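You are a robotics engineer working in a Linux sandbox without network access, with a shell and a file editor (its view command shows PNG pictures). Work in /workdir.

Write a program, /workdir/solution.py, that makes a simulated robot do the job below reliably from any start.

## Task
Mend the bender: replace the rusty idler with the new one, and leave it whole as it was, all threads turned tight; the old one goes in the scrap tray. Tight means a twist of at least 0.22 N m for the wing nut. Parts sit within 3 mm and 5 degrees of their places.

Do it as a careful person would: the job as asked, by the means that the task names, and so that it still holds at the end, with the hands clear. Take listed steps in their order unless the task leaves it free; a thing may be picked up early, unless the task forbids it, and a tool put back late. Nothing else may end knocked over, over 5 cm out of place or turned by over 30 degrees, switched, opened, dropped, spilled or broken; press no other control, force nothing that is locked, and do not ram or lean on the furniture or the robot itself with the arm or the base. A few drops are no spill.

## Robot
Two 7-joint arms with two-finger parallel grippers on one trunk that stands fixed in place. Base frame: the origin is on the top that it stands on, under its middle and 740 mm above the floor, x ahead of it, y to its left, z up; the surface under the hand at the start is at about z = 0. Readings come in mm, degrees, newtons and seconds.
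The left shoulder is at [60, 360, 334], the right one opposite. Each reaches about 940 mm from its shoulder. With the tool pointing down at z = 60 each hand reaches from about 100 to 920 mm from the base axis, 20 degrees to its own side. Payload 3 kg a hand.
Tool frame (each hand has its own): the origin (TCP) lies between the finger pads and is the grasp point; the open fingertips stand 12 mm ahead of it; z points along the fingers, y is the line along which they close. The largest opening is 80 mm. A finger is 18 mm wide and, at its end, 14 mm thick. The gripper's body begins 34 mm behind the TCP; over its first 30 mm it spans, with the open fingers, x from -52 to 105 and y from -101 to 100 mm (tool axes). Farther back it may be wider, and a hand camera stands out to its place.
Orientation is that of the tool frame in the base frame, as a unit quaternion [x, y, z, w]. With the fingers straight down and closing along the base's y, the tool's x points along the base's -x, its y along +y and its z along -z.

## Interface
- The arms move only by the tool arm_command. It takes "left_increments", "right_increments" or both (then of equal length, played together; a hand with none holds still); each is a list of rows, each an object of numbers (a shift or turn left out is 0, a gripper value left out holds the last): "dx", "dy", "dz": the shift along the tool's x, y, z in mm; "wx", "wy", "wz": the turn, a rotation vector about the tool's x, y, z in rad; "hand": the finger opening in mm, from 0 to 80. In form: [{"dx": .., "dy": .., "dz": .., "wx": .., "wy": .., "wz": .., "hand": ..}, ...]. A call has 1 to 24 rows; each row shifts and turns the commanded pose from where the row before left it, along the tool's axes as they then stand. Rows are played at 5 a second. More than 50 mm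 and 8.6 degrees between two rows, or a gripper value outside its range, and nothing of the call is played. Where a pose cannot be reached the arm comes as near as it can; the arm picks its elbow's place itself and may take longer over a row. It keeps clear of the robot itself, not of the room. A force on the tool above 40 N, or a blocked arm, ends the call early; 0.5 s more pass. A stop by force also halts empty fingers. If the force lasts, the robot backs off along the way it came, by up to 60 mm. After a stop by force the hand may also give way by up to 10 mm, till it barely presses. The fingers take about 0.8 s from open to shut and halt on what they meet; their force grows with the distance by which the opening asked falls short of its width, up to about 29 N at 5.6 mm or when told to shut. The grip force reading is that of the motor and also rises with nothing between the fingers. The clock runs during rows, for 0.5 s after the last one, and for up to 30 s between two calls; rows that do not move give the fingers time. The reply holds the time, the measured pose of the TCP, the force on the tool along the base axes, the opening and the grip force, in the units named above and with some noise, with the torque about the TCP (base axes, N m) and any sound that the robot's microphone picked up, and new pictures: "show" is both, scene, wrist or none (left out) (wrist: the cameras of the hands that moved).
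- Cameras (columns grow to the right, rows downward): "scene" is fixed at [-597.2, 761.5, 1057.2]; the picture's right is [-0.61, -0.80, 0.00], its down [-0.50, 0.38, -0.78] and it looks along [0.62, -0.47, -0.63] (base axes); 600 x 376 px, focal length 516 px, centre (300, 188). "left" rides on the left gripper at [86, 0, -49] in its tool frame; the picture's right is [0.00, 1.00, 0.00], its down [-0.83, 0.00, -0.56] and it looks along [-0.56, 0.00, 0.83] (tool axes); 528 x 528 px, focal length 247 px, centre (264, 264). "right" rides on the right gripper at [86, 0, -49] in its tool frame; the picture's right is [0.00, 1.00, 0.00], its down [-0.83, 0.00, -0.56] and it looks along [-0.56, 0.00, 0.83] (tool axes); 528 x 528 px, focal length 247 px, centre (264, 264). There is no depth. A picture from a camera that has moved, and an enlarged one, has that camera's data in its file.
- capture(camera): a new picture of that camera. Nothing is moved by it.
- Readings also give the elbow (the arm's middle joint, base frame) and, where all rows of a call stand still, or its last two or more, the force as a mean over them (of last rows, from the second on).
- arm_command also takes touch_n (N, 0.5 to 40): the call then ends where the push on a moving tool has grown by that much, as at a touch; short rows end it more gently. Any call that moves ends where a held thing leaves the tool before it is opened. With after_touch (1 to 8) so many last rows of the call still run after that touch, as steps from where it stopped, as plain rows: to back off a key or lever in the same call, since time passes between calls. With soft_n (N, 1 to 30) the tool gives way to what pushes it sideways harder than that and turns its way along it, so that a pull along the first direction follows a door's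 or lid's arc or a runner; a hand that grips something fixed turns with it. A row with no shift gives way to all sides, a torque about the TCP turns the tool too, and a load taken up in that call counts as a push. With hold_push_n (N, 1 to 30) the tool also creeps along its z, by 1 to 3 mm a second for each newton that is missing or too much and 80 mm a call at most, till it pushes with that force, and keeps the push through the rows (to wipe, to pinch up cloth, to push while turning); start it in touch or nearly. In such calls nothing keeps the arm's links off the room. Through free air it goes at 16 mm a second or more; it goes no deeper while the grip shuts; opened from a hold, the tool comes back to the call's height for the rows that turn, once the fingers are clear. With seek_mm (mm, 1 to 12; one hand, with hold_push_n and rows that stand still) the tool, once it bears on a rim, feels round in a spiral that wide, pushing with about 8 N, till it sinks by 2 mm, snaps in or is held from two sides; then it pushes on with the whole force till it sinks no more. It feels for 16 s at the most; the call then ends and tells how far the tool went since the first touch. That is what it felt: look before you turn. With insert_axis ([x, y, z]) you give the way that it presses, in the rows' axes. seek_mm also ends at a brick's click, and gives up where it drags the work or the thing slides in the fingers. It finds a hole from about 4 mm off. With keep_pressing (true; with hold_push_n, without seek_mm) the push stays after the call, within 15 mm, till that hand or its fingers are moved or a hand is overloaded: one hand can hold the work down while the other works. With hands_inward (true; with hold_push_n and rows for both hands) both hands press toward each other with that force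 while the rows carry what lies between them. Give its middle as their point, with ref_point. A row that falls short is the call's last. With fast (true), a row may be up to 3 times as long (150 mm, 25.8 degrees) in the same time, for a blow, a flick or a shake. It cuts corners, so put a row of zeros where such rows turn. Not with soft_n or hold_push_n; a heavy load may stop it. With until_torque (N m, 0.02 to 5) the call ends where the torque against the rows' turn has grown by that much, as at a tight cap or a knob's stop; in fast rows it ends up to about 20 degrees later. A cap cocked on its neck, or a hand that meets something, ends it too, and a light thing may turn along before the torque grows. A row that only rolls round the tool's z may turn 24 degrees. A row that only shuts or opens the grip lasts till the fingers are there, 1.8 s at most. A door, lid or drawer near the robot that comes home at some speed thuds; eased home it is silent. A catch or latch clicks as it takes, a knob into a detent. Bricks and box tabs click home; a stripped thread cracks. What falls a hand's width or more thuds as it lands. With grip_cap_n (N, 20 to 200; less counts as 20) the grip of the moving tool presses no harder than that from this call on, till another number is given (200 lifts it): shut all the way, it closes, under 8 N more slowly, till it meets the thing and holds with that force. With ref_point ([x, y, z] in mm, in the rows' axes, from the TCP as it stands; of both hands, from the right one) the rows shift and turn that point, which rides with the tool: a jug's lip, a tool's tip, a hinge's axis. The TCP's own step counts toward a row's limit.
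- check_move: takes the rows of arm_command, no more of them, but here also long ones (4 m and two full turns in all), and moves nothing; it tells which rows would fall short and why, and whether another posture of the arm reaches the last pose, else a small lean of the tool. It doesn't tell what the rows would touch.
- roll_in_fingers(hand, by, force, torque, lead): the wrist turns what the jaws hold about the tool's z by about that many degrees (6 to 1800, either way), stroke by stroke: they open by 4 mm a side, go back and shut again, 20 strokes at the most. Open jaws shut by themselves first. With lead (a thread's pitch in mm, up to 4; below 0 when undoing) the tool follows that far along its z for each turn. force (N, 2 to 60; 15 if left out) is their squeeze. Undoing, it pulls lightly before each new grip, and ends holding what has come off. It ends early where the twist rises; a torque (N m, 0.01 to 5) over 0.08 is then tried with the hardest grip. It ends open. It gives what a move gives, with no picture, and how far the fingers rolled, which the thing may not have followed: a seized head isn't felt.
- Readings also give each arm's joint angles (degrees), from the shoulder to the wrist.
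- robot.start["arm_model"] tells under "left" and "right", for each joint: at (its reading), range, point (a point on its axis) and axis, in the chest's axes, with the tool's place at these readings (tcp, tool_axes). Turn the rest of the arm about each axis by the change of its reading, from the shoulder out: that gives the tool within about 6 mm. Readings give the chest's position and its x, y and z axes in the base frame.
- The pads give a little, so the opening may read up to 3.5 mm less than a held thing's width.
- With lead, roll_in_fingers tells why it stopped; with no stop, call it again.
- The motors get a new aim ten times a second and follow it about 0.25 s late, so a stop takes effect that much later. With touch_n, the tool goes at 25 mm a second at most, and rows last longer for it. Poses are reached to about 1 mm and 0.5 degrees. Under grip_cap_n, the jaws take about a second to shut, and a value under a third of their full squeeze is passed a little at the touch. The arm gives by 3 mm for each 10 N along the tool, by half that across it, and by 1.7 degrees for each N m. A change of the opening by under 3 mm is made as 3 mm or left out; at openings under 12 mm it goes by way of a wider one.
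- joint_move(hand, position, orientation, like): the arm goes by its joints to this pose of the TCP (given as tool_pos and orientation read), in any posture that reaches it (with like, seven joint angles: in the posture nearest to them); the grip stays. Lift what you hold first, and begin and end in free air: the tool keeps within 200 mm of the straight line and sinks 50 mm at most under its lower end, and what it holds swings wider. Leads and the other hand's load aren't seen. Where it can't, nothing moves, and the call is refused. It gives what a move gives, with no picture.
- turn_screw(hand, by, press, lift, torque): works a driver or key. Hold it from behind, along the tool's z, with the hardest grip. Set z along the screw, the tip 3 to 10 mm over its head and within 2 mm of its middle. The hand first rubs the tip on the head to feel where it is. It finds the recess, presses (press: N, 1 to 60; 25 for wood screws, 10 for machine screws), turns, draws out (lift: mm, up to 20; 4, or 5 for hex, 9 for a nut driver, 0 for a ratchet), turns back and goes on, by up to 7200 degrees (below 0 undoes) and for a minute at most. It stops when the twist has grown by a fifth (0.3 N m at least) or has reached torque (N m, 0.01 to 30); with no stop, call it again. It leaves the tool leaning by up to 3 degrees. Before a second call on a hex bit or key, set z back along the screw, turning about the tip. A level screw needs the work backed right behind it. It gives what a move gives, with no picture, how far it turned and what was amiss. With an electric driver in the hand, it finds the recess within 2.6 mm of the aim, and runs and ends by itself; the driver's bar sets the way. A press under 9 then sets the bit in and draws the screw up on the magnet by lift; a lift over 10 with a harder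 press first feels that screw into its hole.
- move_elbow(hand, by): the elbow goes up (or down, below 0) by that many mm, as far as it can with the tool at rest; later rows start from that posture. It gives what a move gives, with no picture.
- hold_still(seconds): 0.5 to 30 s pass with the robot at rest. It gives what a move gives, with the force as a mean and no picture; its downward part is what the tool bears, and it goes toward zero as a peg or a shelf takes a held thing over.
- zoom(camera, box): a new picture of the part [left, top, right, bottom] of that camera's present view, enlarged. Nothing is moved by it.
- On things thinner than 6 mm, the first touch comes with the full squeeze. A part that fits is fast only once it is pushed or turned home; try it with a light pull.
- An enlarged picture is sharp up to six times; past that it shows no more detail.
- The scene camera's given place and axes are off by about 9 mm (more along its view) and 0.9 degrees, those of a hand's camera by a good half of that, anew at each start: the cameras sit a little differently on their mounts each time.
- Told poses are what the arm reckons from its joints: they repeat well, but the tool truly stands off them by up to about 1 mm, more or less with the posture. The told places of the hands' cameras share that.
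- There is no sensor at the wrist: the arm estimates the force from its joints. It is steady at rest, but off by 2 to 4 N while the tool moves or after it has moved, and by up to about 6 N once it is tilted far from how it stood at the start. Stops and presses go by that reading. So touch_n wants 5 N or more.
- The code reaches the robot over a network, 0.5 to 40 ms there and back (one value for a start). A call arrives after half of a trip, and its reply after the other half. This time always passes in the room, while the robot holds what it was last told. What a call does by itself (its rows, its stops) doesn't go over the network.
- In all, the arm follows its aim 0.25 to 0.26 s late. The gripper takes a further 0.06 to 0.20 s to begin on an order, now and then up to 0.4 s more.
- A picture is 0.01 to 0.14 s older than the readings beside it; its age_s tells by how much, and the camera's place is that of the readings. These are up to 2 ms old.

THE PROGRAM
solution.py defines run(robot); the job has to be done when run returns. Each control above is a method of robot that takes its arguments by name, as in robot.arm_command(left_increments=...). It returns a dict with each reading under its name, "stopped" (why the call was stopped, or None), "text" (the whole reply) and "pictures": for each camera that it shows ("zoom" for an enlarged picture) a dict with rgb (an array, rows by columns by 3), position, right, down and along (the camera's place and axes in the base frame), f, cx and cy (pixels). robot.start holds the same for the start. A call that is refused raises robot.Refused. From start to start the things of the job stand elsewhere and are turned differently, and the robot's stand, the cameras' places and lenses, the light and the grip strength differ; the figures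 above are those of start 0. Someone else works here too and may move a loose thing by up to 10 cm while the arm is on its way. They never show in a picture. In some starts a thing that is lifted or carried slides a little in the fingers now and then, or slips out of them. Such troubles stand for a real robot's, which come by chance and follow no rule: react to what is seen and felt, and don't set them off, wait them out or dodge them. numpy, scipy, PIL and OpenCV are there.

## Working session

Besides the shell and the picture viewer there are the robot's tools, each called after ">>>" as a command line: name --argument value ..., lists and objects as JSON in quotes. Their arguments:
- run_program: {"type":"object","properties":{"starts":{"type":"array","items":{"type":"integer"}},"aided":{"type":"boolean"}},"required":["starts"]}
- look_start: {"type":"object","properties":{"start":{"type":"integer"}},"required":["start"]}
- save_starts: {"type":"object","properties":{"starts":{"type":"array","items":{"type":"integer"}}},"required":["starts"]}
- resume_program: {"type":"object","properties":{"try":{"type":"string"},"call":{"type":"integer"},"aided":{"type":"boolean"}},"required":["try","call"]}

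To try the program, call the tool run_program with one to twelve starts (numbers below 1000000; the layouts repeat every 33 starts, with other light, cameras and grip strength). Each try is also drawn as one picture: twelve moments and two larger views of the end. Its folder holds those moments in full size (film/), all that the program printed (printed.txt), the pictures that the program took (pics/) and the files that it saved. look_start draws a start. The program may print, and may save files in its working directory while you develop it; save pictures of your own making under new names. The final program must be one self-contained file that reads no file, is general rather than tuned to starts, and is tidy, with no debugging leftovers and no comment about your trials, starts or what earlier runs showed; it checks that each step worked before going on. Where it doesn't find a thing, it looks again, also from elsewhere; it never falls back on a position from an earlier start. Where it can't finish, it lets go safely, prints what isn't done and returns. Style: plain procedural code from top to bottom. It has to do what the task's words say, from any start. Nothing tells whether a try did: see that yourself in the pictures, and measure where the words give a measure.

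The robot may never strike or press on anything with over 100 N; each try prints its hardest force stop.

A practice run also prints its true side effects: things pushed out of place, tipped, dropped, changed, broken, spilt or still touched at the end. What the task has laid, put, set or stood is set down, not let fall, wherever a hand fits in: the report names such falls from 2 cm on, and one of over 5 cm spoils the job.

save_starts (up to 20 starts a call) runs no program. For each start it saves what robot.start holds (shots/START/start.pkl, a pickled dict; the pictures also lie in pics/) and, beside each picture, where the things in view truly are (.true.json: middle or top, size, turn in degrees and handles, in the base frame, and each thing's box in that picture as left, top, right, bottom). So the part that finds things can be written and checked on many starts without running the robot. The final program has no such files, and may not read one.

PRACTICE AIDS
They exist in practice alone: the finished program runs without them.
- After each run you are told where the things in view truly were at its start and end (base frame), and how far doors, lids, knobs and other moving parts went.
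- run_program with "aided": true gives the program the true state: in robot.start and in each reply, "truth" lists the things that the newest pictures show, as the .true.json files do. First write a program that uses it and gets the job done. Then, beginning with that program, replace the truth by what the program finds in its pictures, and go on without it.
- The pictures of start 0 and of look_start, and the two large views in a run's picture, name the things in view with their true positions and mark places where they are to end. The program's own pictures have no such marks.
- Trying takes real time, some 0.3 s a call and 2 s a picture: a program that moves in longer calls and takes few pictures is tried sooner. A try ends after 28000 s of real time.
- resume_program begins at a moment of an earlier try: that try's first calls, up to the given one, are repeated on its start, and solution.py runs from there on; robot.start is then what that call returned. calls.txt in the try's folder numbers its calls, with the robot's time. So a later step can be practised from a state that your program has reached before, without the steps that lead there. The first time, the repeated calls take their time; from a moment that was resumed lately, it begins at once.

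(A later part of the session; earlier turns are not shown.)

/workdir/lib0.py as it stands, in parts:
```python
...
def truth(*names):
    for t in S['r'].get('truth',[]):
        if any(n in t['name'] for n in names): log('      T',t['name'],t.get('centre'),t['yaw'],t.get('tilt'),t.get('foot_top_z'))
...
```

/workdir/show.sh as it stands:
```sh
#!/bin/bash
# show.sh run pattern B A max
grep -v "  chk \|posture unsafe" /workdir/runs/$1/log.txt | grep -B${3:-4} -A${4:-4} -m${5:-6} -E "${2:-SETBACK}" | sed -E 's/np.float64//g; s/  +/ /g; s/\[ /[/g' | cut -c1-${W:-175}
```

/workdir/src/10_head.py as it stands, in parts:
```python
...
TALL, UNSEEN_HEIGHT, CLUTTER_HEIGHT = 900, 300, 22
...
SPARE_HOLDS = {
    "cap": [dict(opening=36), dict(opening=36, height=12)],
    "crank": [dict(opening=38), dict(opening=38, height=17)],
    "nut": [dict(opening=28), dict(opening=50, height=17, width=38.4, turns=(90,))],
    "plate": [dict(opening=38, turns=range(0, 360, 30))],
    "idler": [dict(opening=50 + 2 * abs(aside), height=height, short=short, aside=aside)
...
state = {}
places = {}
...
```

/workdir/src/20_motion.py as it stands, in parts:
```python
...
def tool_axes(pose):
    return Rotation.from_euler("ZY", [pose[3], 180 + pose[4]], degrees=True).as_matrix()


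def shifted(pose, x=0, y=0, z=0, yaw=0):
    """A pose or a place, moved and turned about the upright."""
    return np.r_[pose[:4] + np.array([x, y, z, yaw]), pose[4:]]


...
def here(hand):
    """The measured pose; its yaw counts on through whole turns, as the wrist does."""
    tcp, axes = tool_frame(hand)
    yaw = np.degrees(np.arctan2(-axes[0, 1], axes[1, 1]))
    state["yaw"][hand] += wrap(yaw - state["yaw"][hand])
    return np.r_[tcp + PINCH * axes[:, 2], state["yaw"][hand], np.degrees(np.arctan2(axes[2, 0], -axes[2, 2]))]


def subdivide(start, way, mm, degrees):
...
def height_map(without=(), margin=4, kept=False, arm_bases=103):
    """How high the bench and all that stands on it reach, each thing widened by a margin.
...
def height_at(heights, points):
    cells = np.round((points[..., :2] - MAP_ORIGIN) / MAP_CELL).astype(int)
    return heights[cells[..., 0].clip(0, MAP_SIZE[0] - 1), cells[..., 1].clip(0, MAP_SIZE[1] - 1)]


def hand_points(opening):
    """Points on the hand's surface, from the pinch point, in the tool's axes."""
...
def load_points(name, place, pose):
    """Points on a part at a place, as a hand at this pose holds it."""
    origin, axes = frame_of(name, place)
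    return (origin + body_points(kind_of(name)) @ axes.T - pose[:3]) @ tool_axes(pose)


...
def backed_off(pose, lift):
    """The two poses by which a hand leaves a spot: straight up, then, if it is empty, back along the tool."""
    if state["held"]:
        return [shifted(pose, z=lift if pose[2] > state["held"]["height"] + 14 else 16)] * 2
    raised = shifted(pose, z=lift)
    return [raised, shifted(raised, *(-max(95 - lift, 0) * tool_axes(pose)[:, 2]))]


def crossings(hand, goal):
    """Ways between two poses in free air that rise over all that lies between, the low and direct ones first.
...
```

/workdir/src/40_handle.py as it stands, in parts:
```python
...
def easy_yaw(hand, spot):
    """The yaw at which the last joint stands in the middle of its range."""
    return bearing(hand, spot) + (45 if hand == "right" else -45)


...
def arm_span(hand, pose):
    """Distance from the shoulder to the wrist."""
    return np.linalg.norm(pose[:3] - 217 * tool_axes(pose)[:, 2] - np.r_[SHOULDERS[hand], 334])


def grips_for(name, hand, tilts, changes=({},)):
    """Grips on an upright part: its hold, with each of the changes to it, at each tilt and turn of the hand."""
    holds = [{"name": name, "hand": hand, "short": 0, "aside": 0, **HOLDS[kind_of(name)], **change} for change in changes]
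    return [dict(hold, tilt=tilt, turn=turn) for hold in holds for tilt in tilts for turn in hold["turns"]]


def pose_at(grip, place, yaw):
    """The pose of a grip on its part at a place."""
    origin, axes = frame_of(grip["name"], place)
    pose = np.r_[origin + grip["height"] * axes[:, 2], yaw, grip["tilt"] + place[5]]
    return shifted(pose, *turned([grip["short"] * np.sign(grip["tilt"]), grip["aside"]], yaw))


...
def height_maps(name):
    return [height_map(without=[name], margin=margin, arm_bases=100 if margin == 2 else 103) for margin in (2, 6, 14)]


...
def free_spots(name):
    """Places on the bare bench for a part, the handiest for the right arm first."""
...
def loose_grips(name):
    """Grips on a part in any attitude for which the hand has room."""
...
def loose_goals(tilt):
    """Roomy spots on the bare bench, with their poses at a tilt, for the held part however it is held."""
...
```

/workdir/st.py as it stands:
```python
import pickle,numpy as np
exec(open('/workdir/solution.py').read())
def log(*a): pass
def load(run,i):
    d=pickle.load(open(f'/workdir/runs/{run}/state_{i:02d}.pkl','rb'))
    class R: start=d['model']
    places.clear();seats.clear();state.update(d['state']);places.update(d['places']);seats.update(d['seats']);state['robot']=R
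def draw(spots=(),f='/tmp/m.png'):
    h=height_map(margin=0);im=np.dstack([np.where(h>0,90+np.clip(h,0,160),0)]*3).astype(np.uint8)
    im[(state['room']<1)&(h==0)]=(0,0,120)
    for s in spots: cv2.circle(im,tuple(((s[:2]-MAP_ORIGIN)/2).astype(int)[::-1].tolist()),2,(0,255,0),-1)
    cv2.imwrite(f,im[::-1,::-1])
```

```bash
cd /workdir; export W=160; ./show.sh 048_start236 "plate slipped in" 3 1 1; echo == 247; ./show.sh 048_start247 "cap is not where|not close on the cap" 5 1 3 | grep -v swing; echo == 237;  ./show.sh 048_start237 "fingers met" 6 1 2 | grep -v swing; echo == 220; ./show.sh 048_start220 "does not snap" 12 2 1 | cut -c1-90
```

```text
grip right [136.4 150.1 64. 89.9 0. ] [50, 17, 0, 0]
took plate 1280 [135.9 149.3 64.5 90.4 -0. ] F 0.3 -3.5 -0.9 Tz 0.14 w 26.8 [78, 22, 3, 134, -3, 24, -7] 
DROP plate [136.0, 149.9, 83.4]
SETBACK the plate slipped in the fingers
 1284 [136. 149.9 76.4 90.3 0. ] F 0.2 -0.3 -1.6 Tz -0.04 w 9.9 [78, 20, 3, 134, -3, 26, -7] 
== 247
crank [0. 0. 0. -1. 0. 0.] 0.42
== done 10 fit the crank cpu 0.4 t 2596.1
posture refused [75.8 3.6 12.7 135.8 -24.3 40.5 -81.1] it found no way there; nothing moved
grip right [360.6 -74.3 7. 88.5 0. ] [54, 7, 0, 0]
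look cap [360.6 -74.3 0. 0. 0. 0. ] [-25.2 -25.2 0. 0. 0. 0. ] 0.00
SETBACK the cap is not where it was
 2604 [361.2 -73.4 101.8 88.5 -0.2] F -2.9 1.6 1.9 Tz -0.01 w 54.0 [36, 5, 7, 154, -1, 22, -44] 
--
 fit cap up/free 1.00 sc 0.85
 close 3 [378.1 -110.5 9.5] [378.1 -110.3 9.5] 0.85 slope 0
search cap [360.6 -74.3 0. 0. 0. 0. ] 3 [378.1 -110.3 0. 87.8 0. 0. ] TRUE [([377, -110, 10], -119, 0)]
grip right [378.1 -110.3 7. 83.1 0. ] [54, 7, 0, 0]
look cap [378.1 -110.3 0. 87.8 0. 0. ] [-1.2 -1. 0. 0. 0. 0. ] 0.41
SETBACK the fingers did not close on the cap
 2672 [377.4 -111.1 7. 83.2 0. ] F -3.0 2.4 0.1 Tz -0.05 w 28.4 [47, 22, -5, 152, 19, 6, -60] 
--
search cap [377. -111.3 0. 87.8 0. 0. ] 3 [377.2 -108.3 0. -108.5 0. 0. ] TRUE [([376, -108, 10], -120, 0)]
grip right [377.2 -108.3 7. 83.4 0. ] [54, 7, 0, 0]
look cap [377.2 -108.3 0. -108.5 0. 0. ] [-1.4 -0.7 0. 0. 0. 0. ] 0.46
SETBACK the fingers did not close on the cap
 2742 [376.5 -108.4 7.5 83.2 0.3] F -1.0 -0.7 2.2 Tz 0.03 w 28.4 [36, 22, 1, 152, -5, 6, -41] 
== 237
 hint [288. -107. 10.] 0.71
 fit plate up/free 1.00 sc 0.94
 close 3 [288. -107. 10.] [287.7 -106.7 10. ] 0.94 slope 0
search plate [286. -56.2 0. 90. 0. 0. ] 3 [288.1 -92.7 0. 88.4 0. 0. ] TRUE [([288, -107, 10], -1, 0)]
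grip right [288.1 -92.7 17. 178.4 0. ] [50, 17, 0, 0]
look plate [288.1 -92.7 0. 88.4 0. 0. ] [-0.5 -0.2 0. 0.4 0. 0. ] 0.73
SETBACK the fingers met something on the way down
 1642 [287.1 -92. 24.3 178.7 -0. ] F -3.1 -0.2 2.3 Tz -0.08 w 49.8 [64, 16, -7, 161, 29, 4, -150] STOP in row 1 (right hand): the force on the tool changed by a
--
 close 3 [287.9 -106.8 10. ] [287.1 -106.7 10. ] 0.94 slope 0
search plate [287.6 -92.9 0. 88.7 0. 0. ] 3 [287.6 -92.7 0. 88.3 0. 0. ] TRUE [([288, -107, 10], -1, 0)]
grip right [287.6 -92.7 17. 178.3 10. ] [50, 17, 0, 0]
look plate [287.6 -92.7 0. 88.3 0. 0. ] [0.1 -0.2 0. 0.2 0. 0. ] 0.73
SETBACK the fingers met something on the way down
 1713 [288.4 -92.7 25.8 178.5 10.1] F -0.7 -1.0 2.2 Tz 0.03 w 49.8 [42, 17, -3, 155, -84, 6, -55] STOP in row 1 (right hand): the force on the tool changed by a
== 220
 swing 2192 [119.8 168.6 195.3 98.1 12.2] F 0.6 0.0 -0.6 Tz 0.06 w 80.1 [79, 13, 5, 120, -
crank [0. 0. 0. 0. 0. 0.] 0.38
== done 10 fit the crank cpu 0.6 t 2196.2
posture refused [80.2 3.7 8.4 135.5 -23.9 40.3 -81.5] it found no way there; nothing moved
grip right [360.1 90.5 7. 101.3 0. ] [54, 7, 0, 0]
look cap [360.1 90.5 0. 0. 0. 0. ] [0.8 -1.5 0. 0. 0. 0. ] 0.47
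took cap 2208 [360.3 90.1 6.9 101.3 -0.2] F -0.2 -0.9 0.0 Tz 0.12 w 24.4 [51, 34, 4, 126, 
 lifted 2210 [360.9 90.4 23.2 101.3 -0.2] F 0.3 0.4 -0.5 Tz 0.14 w 24.4 [50, 31, 5, 127, -
slide cap gap 6.7 2217 [136.6 151. 105.7 126.4 0.4] F 1.2 -1.2 2.3 Tz 0.13 w 24.4 [65, 17,
 press 2218 [136.3 150.7 103. 126.4 0.4] F 1.3 -2.0 1.1 Tz 0.03 w 24.4 [65, 18, 16, 134, -
DROP cap [136.2, 151.3, 107.5]
 press 2220 [136.2 151.3 100.5 126.8 0.3] F 0.3 0.5 0.7 Tz 0.1 w 24.9 [65, 18, 15, 134, -1
SETBACK the cap does not snap on
 2220 [136.2 151.3 100.5 126.8 0.3] F 0.3 0.5 0.7 Tz 0.1 w 24.9 [65, 18, 15, 134, -10, 29,
 lifted 2223 [136.7 150.9 125.6 126.7 0.1] F 0.1 -0.4 0.0 Tz -0.02 w 24.9 [64, 14, 17, 134
```

```bash
cd /workdir; export W=160; echo == 232; ./show.sh 048_start232 "crank is not where" 1 22 1; echo == 209; ./show.sh 048_start209 "no grip" 6 1 1 | grep -v swing; echo == 236;  ./show.sh 048_start236 "no way leads" 7 1 1; echo == 231; ./show.sh 048_start231 "no way leads" 7 1 1; python3 - <<'E'
import json
for r in ('247','237'):
    last=None
    for l in open(f'runs/048_start{r}/truth.jsonl'):
        d=json.loads(l)
        for t in d['truth'] or []:
            if t['name']=='leaflet' and t['centre']!=last: last=t['centre'];print(r,d['time'],d['tag'],last,t['yaw'])
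E
```

```text
== 232
look crank [270. 166. 0. 90. 0. 8.] [10.7 -0.7 0. 9.6 0. 0. ] 0.63
SETBACK the crank is not where it was
 2000 [269.9 174.4 106.7 89.7 7.8] F 0.4 0.7 1.0 Tz -0.03 w 54.9 [79, 26, -10, 116, 3, 45, -22] 
 swing 2012 [330.9 -119.7 399. 0.2 25.1] F 0.9 0.6 1.9 Tz -0.05 w 79.8 [48, -22, -12, 129, 10, 93, 36] 
 swing 2013 [331. -119.8 398.8 0.1 25.1] F 1.2 -0.9 1.2 Tz -0.16 w 79.8 [32, -22, 1, 129, 14, 94, 31] 
 swing 2026 [272.9 185.7 194.4 83.1 15.1] F 0.5 0.4 -1.2 Tz -0.14 w 79.8 [62, 23, 8, 104, -7, 67, -9] 
 swing 2028 [273. 185.7 194.3 83.1 15.1] F 0.6 1.2 -1.1 Tz -0.15 w 79.8 [70, 23, 0, 104, -4, 67, -12] 
 on seat [135.6 150. 67. 3.1 0. 0. ] 0.04
 hint [273.3 206.9 30.2] 0.33
 fit crank up/free 0.98 sc 0.61
 close 3 [273.3 206.9 30.2] [274.8 210. 30.2] 0.61 slope 8
search crank [270. 166. 0. 90. 0. 8.] 3 [282.3 168.3 0. 100.2 0. 8. ] TRUE [([274, 209, 30], 100, 9)]
posture 2061 [414.2 776. 329.6 39.9 -0. ] F -0.5 1.9 1.0 Tz -0.12 w 80.1 [41, -11, -87, 118, -12, 63, -1] 
grip right [282. 169.7 11.7 100.2 -27. ] [54, 10, 0, 0]
look crank [282.3 168.3 0. 100.2 0. 8. ] [-1. -5.2 0. -0.9 0. 0. ] 0.50
took crank 2072 [280.8 164.5 11.5 99.4 -26.7] F 1.1 0.3 0.2 Tz -0.09 w 25.2 [35, 43, 36, 127, 54, -8, -95] 
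 lifted 2075 [281. 165.1 28.3 99.4 -26.7] F 0.7 0.6 -2.2 Tz 0.08 w 25.2 [37, 39, 34, 128, 54, -6, -93] 
set crank gap -0.3 2083 [257.4 -14.4 11.4 0. -27.2] F 2.4 1.7 3.7 Tz 0.01 w 25.2 [95, 37, -8, 140, 97, -23, -9] 
posture 2089 [456.1 717.9 356.2 51.2 -0. ] F 0.4 0.9 -0.2 Tz -0.23 w 80.1 [60, 14, -107, 118, 14, 67, -2] 
SETBACK no grip reaches the crank
 2089 [234.8 -15.5 99.4 0.1 -27.1] F 2.1 2.3 -1.1 Tz -0.16 w 54.2 [83, 22, 5, 139, 118, -33, -35] 
SETBACK the right hand gets no view of the bench
 2098 [210.2 -16. 176.4 0.1 -27.1] F 1.7 2.6 -0.1 Tz -0.03 w 66.1 [141, 21, -60, 134, 164, -33, -83] 
SETBACK the right hand gets no view of the bench
== 209
 on seat [169.6 191.9 57. 94. 0. 0. ] 0.06
 hint [215. 9.7 23.5] 0.39
 fit far nut up/free 0.99 sc 0.73
 close 3 [215. 9.7 23.5] [214.6 10.2 25.8] 0.73 slope 0
search far nut [209.3 40.1 0. 117.7 0. 0. ] 3 [214.6 10.2 14.3 139.3 0. 0. ] TRUE [([215, 11, 26], -40, 0), ([435, -90, 12], 113, 0)]
SETBACK no grip reaches the far nut
 1445 [330.2 -399.3 330.5 0.3 -0.1] F -1.2 1.9 -1.7 Tz -0.25 w 80.0 [5, -55, -12, 162, -10, 72, 1] 
== 236
 hint [248. 107.4 8.2] 0.33
 fit far nut up/free 0.34 sc 0.92
 close 3 [248. 107.4 8.2] [250.3 109.3 8. ] 0.92 slope 91
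search far nut [161.9 62.6 0. 2300.7 0. 0. ] 3 [241.1 116.1 0. -32.8 -75.5 94. ] TRUE [([250, 109, 8], 54, 90), ([329, -151, 12], 33, 0)]
upend far nut [250.7 109. 11. 143.4 -30. ] end 55 opening 54
took far nut 809 [251. 109.1 10.8 143.5 -30.2] F 2.2 -2.9 -1.0 Tz 0.1 w 38.2 [42, 33, 22, 131, 53, 24, -133] 
 lifted 812 [251.2 109.3 27.2 143.5 -30.2] F 1.8 -3.0 -1.0 Tz -0.09 w 38.2 [42, 30, 21, 132, 52, 25, -132] 
SETBACK no way leads to a place for the far nut
 812 [251.2 109.3 27.2 143.5 -30.2] F 1.8 -3.0 -1.0 Tz -0.09 w 38.2 [42, 30, 21, 132, 52, 25, -132] 
== 231
 hint [362.6 109.7 8.2] 0.32
 fit far nut up/free 0.34 sc 0.91
 close 3 [362.6 109.7 8.2] [363.4 111. 8. ] 0.91 slope 91
search far nut [346.1 138.9 0. -64.2 0. 0. ] 3 [355.8 119.6 0. -45.9 -78.7 92.7] TRUE [([364, 111, 8], 42, 90), ([332, -151, 12], 95, 0)]
upend far nut [363.8 110.6 8. 101.5 -20. ] end 55 opening 56
took far nut 1613 [364.8 110.4 7.8 101.6 -19.9] F -0.5 -0.1 0.6 Tz 0.22 w 35.6 [41, 36, 18, 127, 42, 6, -89] 
 lifted 1616 [364.6 110.6 24.1 101.6 -19.9] F -0.3 0.2 0.1 Tz 0.03 w 35.6 [42, 34, 17, 128, 42, 7, -88] 
SETBACK no way leads to a place for the far nut
 1616 [364.6 110.6 24.1 101.6 -19.9] F -0.3 0.2 0.1 Tz 0.03 w 35.6 [42, 34, 17, 128, 42, 7, -88] 
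247 7.8  [385.0, 409.0, 133.0] -85.0
247 1197.7 new idler [427.0, 410.0, 133.0] -82.0
237 15.5  [473.0, 189.0, 133.0] -95.0
237 1116.0 plate [479.0, 190.0, 133.0] -94.0
237 1184.8 plate [480.0, 190.0, 133.0] -94.0
```

```bash
cd /workdir; export W=150; echo == 232; grep -A400 "SETBACK no grip reaches the crank" runs/048_start232/log.txt | grep -v "  chk" | head -24 | cut -c1-120 | uniq; echo == 236; cat chks.sh | tail -3; ./chks.sh 048_start236 "no way leads" 40 | cut -c1-170 | head -12; echo == 247; ./show.sh 048_start247 "== done 5" 0 22 1 | cut -c1-130
```

```text
== 232
SETBACK no grip reaches the crank
 2089 [234.8 -15.5  99.4   0.1 -27.1] F 2.1 2.3 -1.1 Tz -0.16 w 54.2 [83, 22, 5, 139, 118, -33, -35]  
posture unsafe right [141.4  -9.1 -60.1 113.7 155.  -27.  -82.6]
posture unsafe right [141.4   5.9 -60.1 113.7 155.  -27.  -82.6]
posture unsafe right [141.4 -24.1 -60.1 113.7 155.  -27.  -82.6]
posture unsafe right [141.4  35.9 -60.1  93.7 155.  -27.  -82.6]
posture unsafe right [141.4  20.9 -60.1 113.7 155.  -27.  -82.6]
posture unsafe right [141.4  20.9 -60.1  93.7 155.  -27.  -82.6]
posture unsafe right [141.4 -24.1 -60.1 133.7 155.  -27.  -82.6]
posture unsafe right [141.4  50.9 -60.1  93.7 155.  -27.  -82.6]
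posture unsafe right [141.4  -9.1 -60.1 133.7 155.  -27.  -82.6]
posture unsafe right [141.4  35.9 -60.1 113.7 155.  -27.  -82.6]
posture unsafe right [141.4  -9.1 -60.1 113.7 155.  -27.  -82.6]
posture unsafe right [141.4   5.9 -60.1 113.7 155.  -27.  -82.6]
posture unsafe right [141.4 -24.1 -60.1 113.7 155.  -27.  -82.6]
posture unsafe right [141.4  35.9 -60.1  93.7 155.  -27.  -82.6]
posture unsafe right [141.4  20.9 -60.1 113.7 155.  -27.  -82.6]
posture unsafe right [141.4  20.9 -60.1  93.7 155.  -27.  -82.6]
posture unsafe right [141.4 -24.1 -60.1 133.7 155.  -27.  -82.6]
posture unsafe right [141.4  50.9 -60.1  93.7 155.  -27.  -82.6]
posture unsafe right [141.4  -9.1 -60.1 133.7 155.  -27.  -82.6]
posture unsafe right [141.4  35.9 -60.1 113.7 155.  -27.  -82.6]
posture unsafe right [141.4  -9.1 -60.1 113.7 155.  -27.  -82.6]
posture unsafe right [141.4   5.9 -60.1 113.7 155.  -27.  -82.6]
== 236
#!/bin/bash
# chks.sh run pattern B max : compact chk lines before a pattern
grep -B${3:-10} -m${4:-1} -E "$2" /workdir/runs/$1/log.txt | sed -E 's/  +/ /g; s/\[ /[/g; s/row ([0-9]+)[0-9, ]*\(row [0-9]+:/r\1/; s/\(1 is at.*//' | uniq -c | cut -c5-${W:-150}
  1 stroke 68 59.1 645 [120.4 242.4 71.8 -26.6 31.8] F 0.9 -2.8 3.1 Tz 0.05 w 38.2 [54, 35, 27, 118, 37, 28, 70] 
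  1  grasp -80 649 [120.8 241.8 70.4 -38.1 32. ] F 2.0 -0.9 1.4 Tz 0.09 w 38.5 [54, 34, 29, 121, 44, 19, 74] 
  1 stroke 11 59.2 650 [120.9 242. 70.5 -26.8 31.9] F 1.9 -1.9 0.6 Tz 0.06 w 38.5 [54, 35, 27, 118, 37, 28, 70] 
  1  grasp -12 655 [120.3 241.9 72.3 -94.8 32.1] F 1.5 -1.6 1.6 Tz 0.26 w 15.6 [52, 45, 47, 121, 68, -30, 99] 
  1 stroke 68 59.4 657 [120.4 242.2 72.3 -26.7 31.7] F -0.9 -2.5 0.4 Tz -0.16 w 15.6 [53, 35, 28, 118, 36, 28, 71] 
  1  pull -0.0 658 [120.4 242.2 72.3 -26.8 31.6] F 1.0 0.9 -9.9 Tz -0.16 w 15.6 [53, 35, 28, 118, 36, 28, 71] 
  1  grasp 20 664 [120.5 242.2 71.6 -58.6 31.8] F 0.5 -3.5 0.9 Tz 0.04 w 15.9 [53, 35, 34, 124, 56, 3, 81] 
  1 stroke 32 59.5 665 [120.9 242.3 71.8 -26.6 32.1] F 0.4 -4.2 1.4 Tz -0.13 w 15.9 [53, 35, 28, 118, 36, 27, 70] 
  1  pull -0.0 666 [120.9 242.2 71.8 -26.8 32. ] F 2.0 -1.1 -9.2 Tz -0.16 w 15.9 [53, 35, 28, 118, 36, 27, 70] 
  1  grasp 88 672 [120.2 241.6 70.9 -94.4 32.4] F 3.2 -2.4 1.2 Tz 0.28 w 38.2 [51, 46, 47, 121, 66, -30, 100] 
  1 stroke 68 59.8 675 [121. 242.2 71.1 -26.6 31.9] F 2.5 1.2 1.0 Tz -0.11 w 38.2 [52, 35, 29, 118, 35, 27, 71] 
  1  grasp -80 680 [120.4 242.3 71.4 -38.6 32.1] F 1.3 -3.1 -0.3 Tz 0.11 w 38.5 [52, 35, 31, 122, 42, 18, 75] 
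== 247
== done 5 put the rusty idler in the scrap tray cpu 3.8 t 1140.3
 swing 1142 [186.6 -142.8 112. 34. 20. ] F -1.0 0.8 1.1 Tz 0.09 w 59.9 [21, -17, 40, 169, 26, 46, 2] 
 swing 1143 [186.7 -142.6 112.4 34.1 20. ] F -2.6 0.8 2.4 Tz 0.1 w 59.9 [33, -15, 26, 169, 20, 45, 6] 
 swing 1144 [186.8 -142.7 112.4 34.1 20. ] F -1.0 0.8 2.2 Tz 0.1 w 59.9 [46, -14, 12, 170, 15, 44, 10] 
 swing 1145 [186.7 -142.6 112.4 34.1 20. ] F -0.8 1.1 1.3 Tz 0.08 w 59.9 [54, -14, 3, 170, 12, 43, 12] 
posture 1152 [395.2 730.4 413.5 44.2 0.1] F -1.1 -1.4 -0.7 Tz -0.26 w 79.9 [-25, -12, -21, 118, -4, 74, 0] 
grip left [105.7 507. 15. 48.7 40. ] [60, 15, 0, 0]
look new idler [105.7 507. 0. 0. 0. 0. ] [-3.2 2.3 0. 0. 0. 0. ] 0.57
took new idler 1176 [106.2 507. 14.8 48.9 40.1] F -1.2 0.2 2.8 Tz 0.14 w 40.0 [-35, 15, -25, 169, -3, 36, -9] 
 lifted 1179 [106.3 507.2 30.6 48.9 40.2] F -0.8 -0.1 -3.4 Tz -0.05 w 40.0 [-34, 10, -27, 170, -6, 40, -7] 
DROP new idler [374.7, 391.1, 295.5]
SETBACK the new idler slipped out of the fingers
 1186 [329.7 -399.8 329.4 0.1 -0.1] F -2.3 0.0 1.3 Tz 0.07 w 59.9 [-39, -59, 26, 161, 23, 76, -30] 
posture 1191 [456.3 718.4 354.9 51.7 0.1] F -2.3 0.4 -0.1 Tz 0.05 w 0.0 [60, 14, -106, 118, 14, 67, -1] 
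 swing 1192 [329.7 -399.6 329.4 0. -0.1] F -0.8 1.4 1.1 Tz 0.07 w 59.9 [-26, -56, 16, 162, 14, 73, -21] 
 swing 1193 [329.6 -400. 329.6 0.1 -0.1] F -1.4 -1.9 0.7 Tz -0.04 w 59.9 [-13, -54, 4, 162, 3, 72, -12] 
 swing 1199 [330.1 -119.3 400.2 0.2 24.8] F -3.0 -0.2 2.1 Tz -0.05 w 79.9 [16, -23, 15, 128, 18, 96, 27] 
 swing 1200 [330.3 -119.4 400.1 0.2 24.8] F -0.6 0.6 0.9 Tz 0.14 w 79.9 [31, -22, 2, 129, 14, 94, 31] 
locate leaflet [428.8 410.8 0. 7.8 0. 0. ] 0.91
locate tray [161.5 -169.5 0. -0.3 0. 0. ] 0.52
posture refused [44.5 52.7 47.9 43.7 -37.4 108.1 -5.8] it found no way there; nothing moved
 on seat None 0.00
 hint [370.1 223.6 20.3] 0.22
```

```bash
cd /workdir; grep -B200 -m1 "no way leads" runs/048_start236/log.txt | grep -A200 "lifted 812" | sed -E 's/  +/ /g; s/\[ /[/g' | cut -c1-130 | head -12;  grep -A60 -m1 "no way leads" runs/048_start236/log.txt | grep -v chk | cut -c1-140 | head -24; cat > /tmp/a.py <<'E'
exec(open('/workdir/st.py').read())
load('048_start209',8)
name='far nut';places[name]=np.array([214.6,10.2,14.3,139.3,0,0]);print(places)
H=height_maps(name)
for g in grips_for(name,'right',[0,15,-15,30],[{},*SPARE_HOLDS['nut']]):
    pts=hand_points(g['opening'])
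    for k in (0,180):
        p=pose_at(g,places[name],139.3+g['turn']-k);sp=p[:3]+pts@tool_axes(p).T;gp=sp[:,2]-height_at(H[0],sp);i=gp.argmin()
        if g['tilt'] in(0,30) and g['turn'] in (0,90): print(g['tilt'],g['turn'],g['opening'],k,'%.1f'%gp[i],sp[i],pts[i],height_at(H[0],sp[i]))
E
python3 /tmp/a.py
```

```text
 lifted 812 [251.2 109.3 27.2 143.5 -30.2] F 1.8 -3.0 -1.0 Tz -0.09 w 38.2 [42, 30, 21, 132, 52, 25, -132] 
SETBACK no way leads to a place for the far nut
SETBACK no way leads to a place for the far nut
 812 [251.2 109.3  27.2 143.5 -30.2] F 1.8 -3.0 -1.0 Tz -0.09 w 38.2 [42, 30, 21, 132, 52, 25, -132]  
 lifted 815 [251.  109.4  57.  143.5 -30.3] F 3.3 -3.1 -2.1 Tz -0.05 w 38.2 [43, 25, 19, 133, 51, 29, -129]  
set far nut gap -1.1 824 [360.2 150.1  10.9  54.7 -30.4] F 2.0 -2.9 5.4 Tz 0.41 w 38.2 [77, 43, -10, 107, 142, -1, -126]  
posture 833 [333.9 113.8 322.2  54.4 -45.7] F 0.5 -4.0 3.7 Tz 0.28 w 66.0 [49, -1, 21, 124, 138, -16, -128]  
untwist 833 [333.9 113.8 322.2  54.4 -45.7] F 0.5 -4.0 3.7 Tz 0.28 w 66.0 [49, -1, 21, 124, 138, -16, -128]  
posture 837 [442.6  95.5 326.9  94.8   0.2] F 0.0 -0.9 -0.9 Tz 0.22 w 66.0 [49, 8, 1, 108, 0, 64, -45]  
   on seat [120.5 242.1  57.  188.9   0.    0. ] 0.03
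   hint [361.6 149.9   8.2] 0.40
   fit far nut up/free 0.31 sc 0.91
   close 3 [361.6 149.9   8.2] [361.  150.7   8. ] 0.91 slope 91
search far nut [360.2 150.1   0.    0.    0.    0. ] 3 [ 367.6  160.2    0.  -122.3  -76.3   92.6] TRUE [([361, 151, 8], -35, 90), ([329, -1
upend far nut [360.8 150.3  11.   55.2 -30. ] end 55 opening 54
took far nut 906 [361.2 150.3  11.3  55.  -29.7] F 2.0 -1.7 2.4 Tz 0.32 w 38.2 [54, 42, 12, 128, 31, -22, -26]  
 lifted 908 [361.8 150.6  28.3  55.1 -29.7] F 4.1 -2.5 1.3 Tz 0.3 w 38.2 [55, 39, 11, 129, 32, -20, -26]  
SETBACK no way leads to a place for the far nut
 908 [361.8 150.6  28.3  55.1 -29.7] F 4.1 -2.5 1.3 Tz 0.3 w 38.2 [55, 39, 11, 129, 32, -20, -26]  
 lifted 912 [361.7 150.9  58.4  55.2 -29.6] F 1.7 -2.5 1.5 Tz 0.19 w 38.2 [58, 34, 9, 131, 34, -17, -27]  
set far nut gap -1.0 919 [434.2  90.2  11.   45.3 -29.3] F 2.3 -3.1 5.7 Tz 0.51 w 38.2 [45, 41, 13, 129, 32, -22, -27]  
 swing 933 [ 329.9 -120.3  399.6    0.2   25. ] F -0.7 -2.0 0.9 Tz 0.09 w 80.1 [131, 56, -123, 124, 42, 118, -6]  
untwist 937 [442.9  96.1 326.6  95.1  -0.2] F -0.7 -1.9 -0.2 Tz 0.13 w 80.1 [121, 42, -88, 105, 43, 77, -73]  
posture 939 [404.8  98.9 371.3  92.5   0.2] F -0.2 -1.9 0.1 Tz 0.01 w 80.1 [116, 6, -65, 108, 6, 69, -44]  
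posture 942 [442.1  95.7 327.4  94.8   0.2] F 0.3 -0.5 -0.4 Tz 0.16 w 80.1 [50, 8, 0, 108, 0, 64, -45]  
   on seat None 0.00
{'leaflet': array([444.9, 360.7,   0. ,   2. ,   0. ,   0. ]), 'tray': array([ 210.4, -220. ,    0. ,   -0. ,    0. ,    0. ]), 'bender': array([169.5,  99.9,   0. ,  -0. ,   0. ,   0. ]), 'cap': array([ 360. , -194.2,    0. ,    0. ,    0. ,    0. ]), 'crank': array([404.9,  30.3,   0. ,   0. ,   0. ,   8. ]), 'plate': array([185.5,  99.8,  47. ,  -0. ,   0. ,   0. ]), 'near nut': array([435.2, -89.7,   0. ,  59.8,   0. ,   0. ]), 'far nut': array([214.6,  10.2,  14.3, 139.3,   0. ,   0. ]), 'rusty idler': array([ 225.7, -199.4,    4. ,    0. ,    0. ,    0. ]), 'good idler': array([155.6, 141.9,  16. ,  -0. ,   0. ,   0. ]), 'new idler': array([155.5,  57.9,  16. ,  -0. ,   0. ,   0. ])}
0 0 52 0 -31.7 [190.8  -3.6  21.3] [-9. 26.  5.] 53.0
0 0 52 180 -31.7 [186.3  -8.9  21.3] [  9. -33.   5.] 53.0
30 0 52 0 -35.5 [193.6  -6.1  17.5] [-9. 26.  5.] 53.0
30 0 52 180 -31.0 [195.8  -7.9  22. ] [  0. -26.   5.] 53.0
0 0 28 0 -31.7 [198.6   5.5  21.3] [-9. 14.  5.] 53.0
0 0 28 180 -31.7 [189.5  -5.2  21.3] [  9. -28.   5.] 53.0
30 0 28 0 -35.5 [201.5   3.   17.5] [-9. 14.  5.] 53.0
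30 0 28 180 -31.0 [194.4  -9.4  22. ] [  0. -28.   5.] 53.0
0 90 50 0 -26.7 [185.   35.6  26.3] [  0. -39.   5.] 53.0
0 90 50 180 -26.7 [201.5  33.3  26.3] [-9. 25.  5.] 53.0
30 90 50 0 -30.5 [181.6  31.6  22.5] [ -9. -39.   5.] 53.0
30 90 50 180 -30.5 [199.1  30.5  22.5] [-9. 25.  5.] 53.0
```

```bash
cd /workdir; cat > /tmp/a.py <<'E'
exec(open('/workdir/st.py').read())
load('048_start236',3)
name='far nut';places[name]=np.array([241.1,116.1,0,-32.8,-75.5,94])
g=next(loose_grips(name));print(g)
pose=g['pose'];state['held']=dict(g,width=38,load=load_points(name,places[name],pose))
G=list(loose_goals(55));print(len(G),G[:2])
p=shifted(pose,z=16);ax=tool_axes(p);state['reply']=dict(right_tool_pos=p[:3]-7*ax[:,2],right_orientation=Rotation.from_matrix(ax).as_quat());state['yaw']['right']=p[3]
for _,q in G[:2]:
    r,h=backed_off(q,30)
    print([len(subdivide(here('right'),[*w,r,q],400,50)) for w in crossings('right',h)])
pts=np.vstack([hand_points(54),state['held']['load']]);z=pts@tool_axes(np.r_[0,0,0,0,55])[2];print(z.min(),pts[z.argmin()],(state['held']['load']@tool_axes(np.r_[0,0,0,0,55])[2]).min())
E
python3 /tmp/a.py
```

```text
{'name': 'far nut', 'hand': 'right', 'pose': array([250.7, 108.9,  11. , 143.3, -30. ]), 'opening': np.float64(54.37543290523801), 'width': None, 'height': 0, 'aside': 0, 'lift': 30, 'end': np.int64(55)}
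0 []
-13.030729044857082 [-5.1 -0.4 15.4] -13.030729044857082
```

```bash
cd /workdir; cat >> /tmp/a.py <<'E'
spots=free_spots(name);print(len(spots));draw(spots)
heights = np.maximum(height_map(without=[name], margin=6, kept=True), CLUTTER_HEIGHT * (state["room"] < 6))
for spot, turn in product(spots[::len(spots) // 5 + 1], (0, -50, 50, -100)):
    p=np.r_[spot[:2],14, easy_yaw('right', spot) + turn, 55];sp=p[:3]+pts@tool_axes(p).T;gp=sp[:,2]-height_at(heights,sp);i=gp.argmin()
    print(p,'%.1f'%gp[i],sp[i],pts[i],height_at(heights,sp[i]),'%.0f'%arm_span('right',p))
E
python3 /tmp/a.py | tail -21
```

```text
278
[180.  -15.   14.  115.8  55. ] -52.9 [127.9  55.9  11.1] [-52.   16.  -69.2] 64.0 543
[180.  -15.   14.   65.8  55. ] -42.9 [129.7  57.   21.1] [-20.   75.4 -41. ] 64.0 577
[180.  -15.   14.  165.8  55. ] -836.7 [29.1  2.5 63.3] [ -46.    20.  -151.7] 900.0 438
[180.  -15.   14.   15.8  55. ] -15.2 [169.8  24.7   3.8] [-9. 41.  5.] 19.0 527
[450.   75.   14.   93.1  55. ] -258.9 [461.3 162.3  11.1] [-52.  -16.  -69.2] 270.0 747
[450.   75.   14.   43.1  55. ] -864.8 [577.5  54.6  35.2] [ -28. -102.  -77.] 900.0 786
[450.   75.   14.  143.1  55. ] -248.9 [475.2 183.6  21.1] [ -20. -102.  -41.] 270.0 627
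[450.   75.   14.   -6.9  55. ] -851.7 [575.7 155.5  48.3] [ -38.   95. -114.] 900.0 728
[255.  330.   14.  119.2  55. ] -855.1 [120.6 361.3  44.9] [-28.  102.  -93.8] 900.0 874
[255.  330.   14.   69.2  55. ] -105.1 [383.3 380.7  44.9] [ -28.  -102.   -93.8] 150.0 915
[255.  330.   14.  169.2  55. ] -836.7 [110.8 377.8  63.3] [ -46.   -20.  -151.7] 900.0 749
[255.  330.   14.   19.2  55. ] -171.3 [462.1 378.9  98.7] [ -52.  -22. -222.] 270.0 854
[450.   15.   14.   88.9  55. ] -206.7 [472.9 165.2  63.3] [ -46.   -20.  -151.7] 270.0 706
[450.   15.   14.   38.9  55. ] -864.8 [575.6 -14.7  35.2] [ -28. -102.  -77.] 900.0 744
[450.   15.   14.  138.9  55. ] -55.5 [422.2 -15.2   3.8] [-9. 41.  5.] 59.26618957519531 588
[450.   15.   14.  -11.1  55. ] -851.7 [576.8  62.7  48.3] [ -38.    71.2 -114. ] 900.0 688
[510.  90.  14.  90.  55.] -878.9 [612.  135.1  21.1] [ -20. -102.  -41.] 900.0 797
[510.  90.  14.  40.  55.] -897.6 [577.  125.3   2.4] [-52. -16. -54.] 900.0 837
[510.  90.  14. 140.  55.] -254.5 [449.2 161.9  15.5] [-52.  -16.  -76.8] 270.0 675
[510.  90.  14. -10.  55.] -897.6 [580.2  61.4   2.4] [-52. -16. -54.] 900.0 778
```

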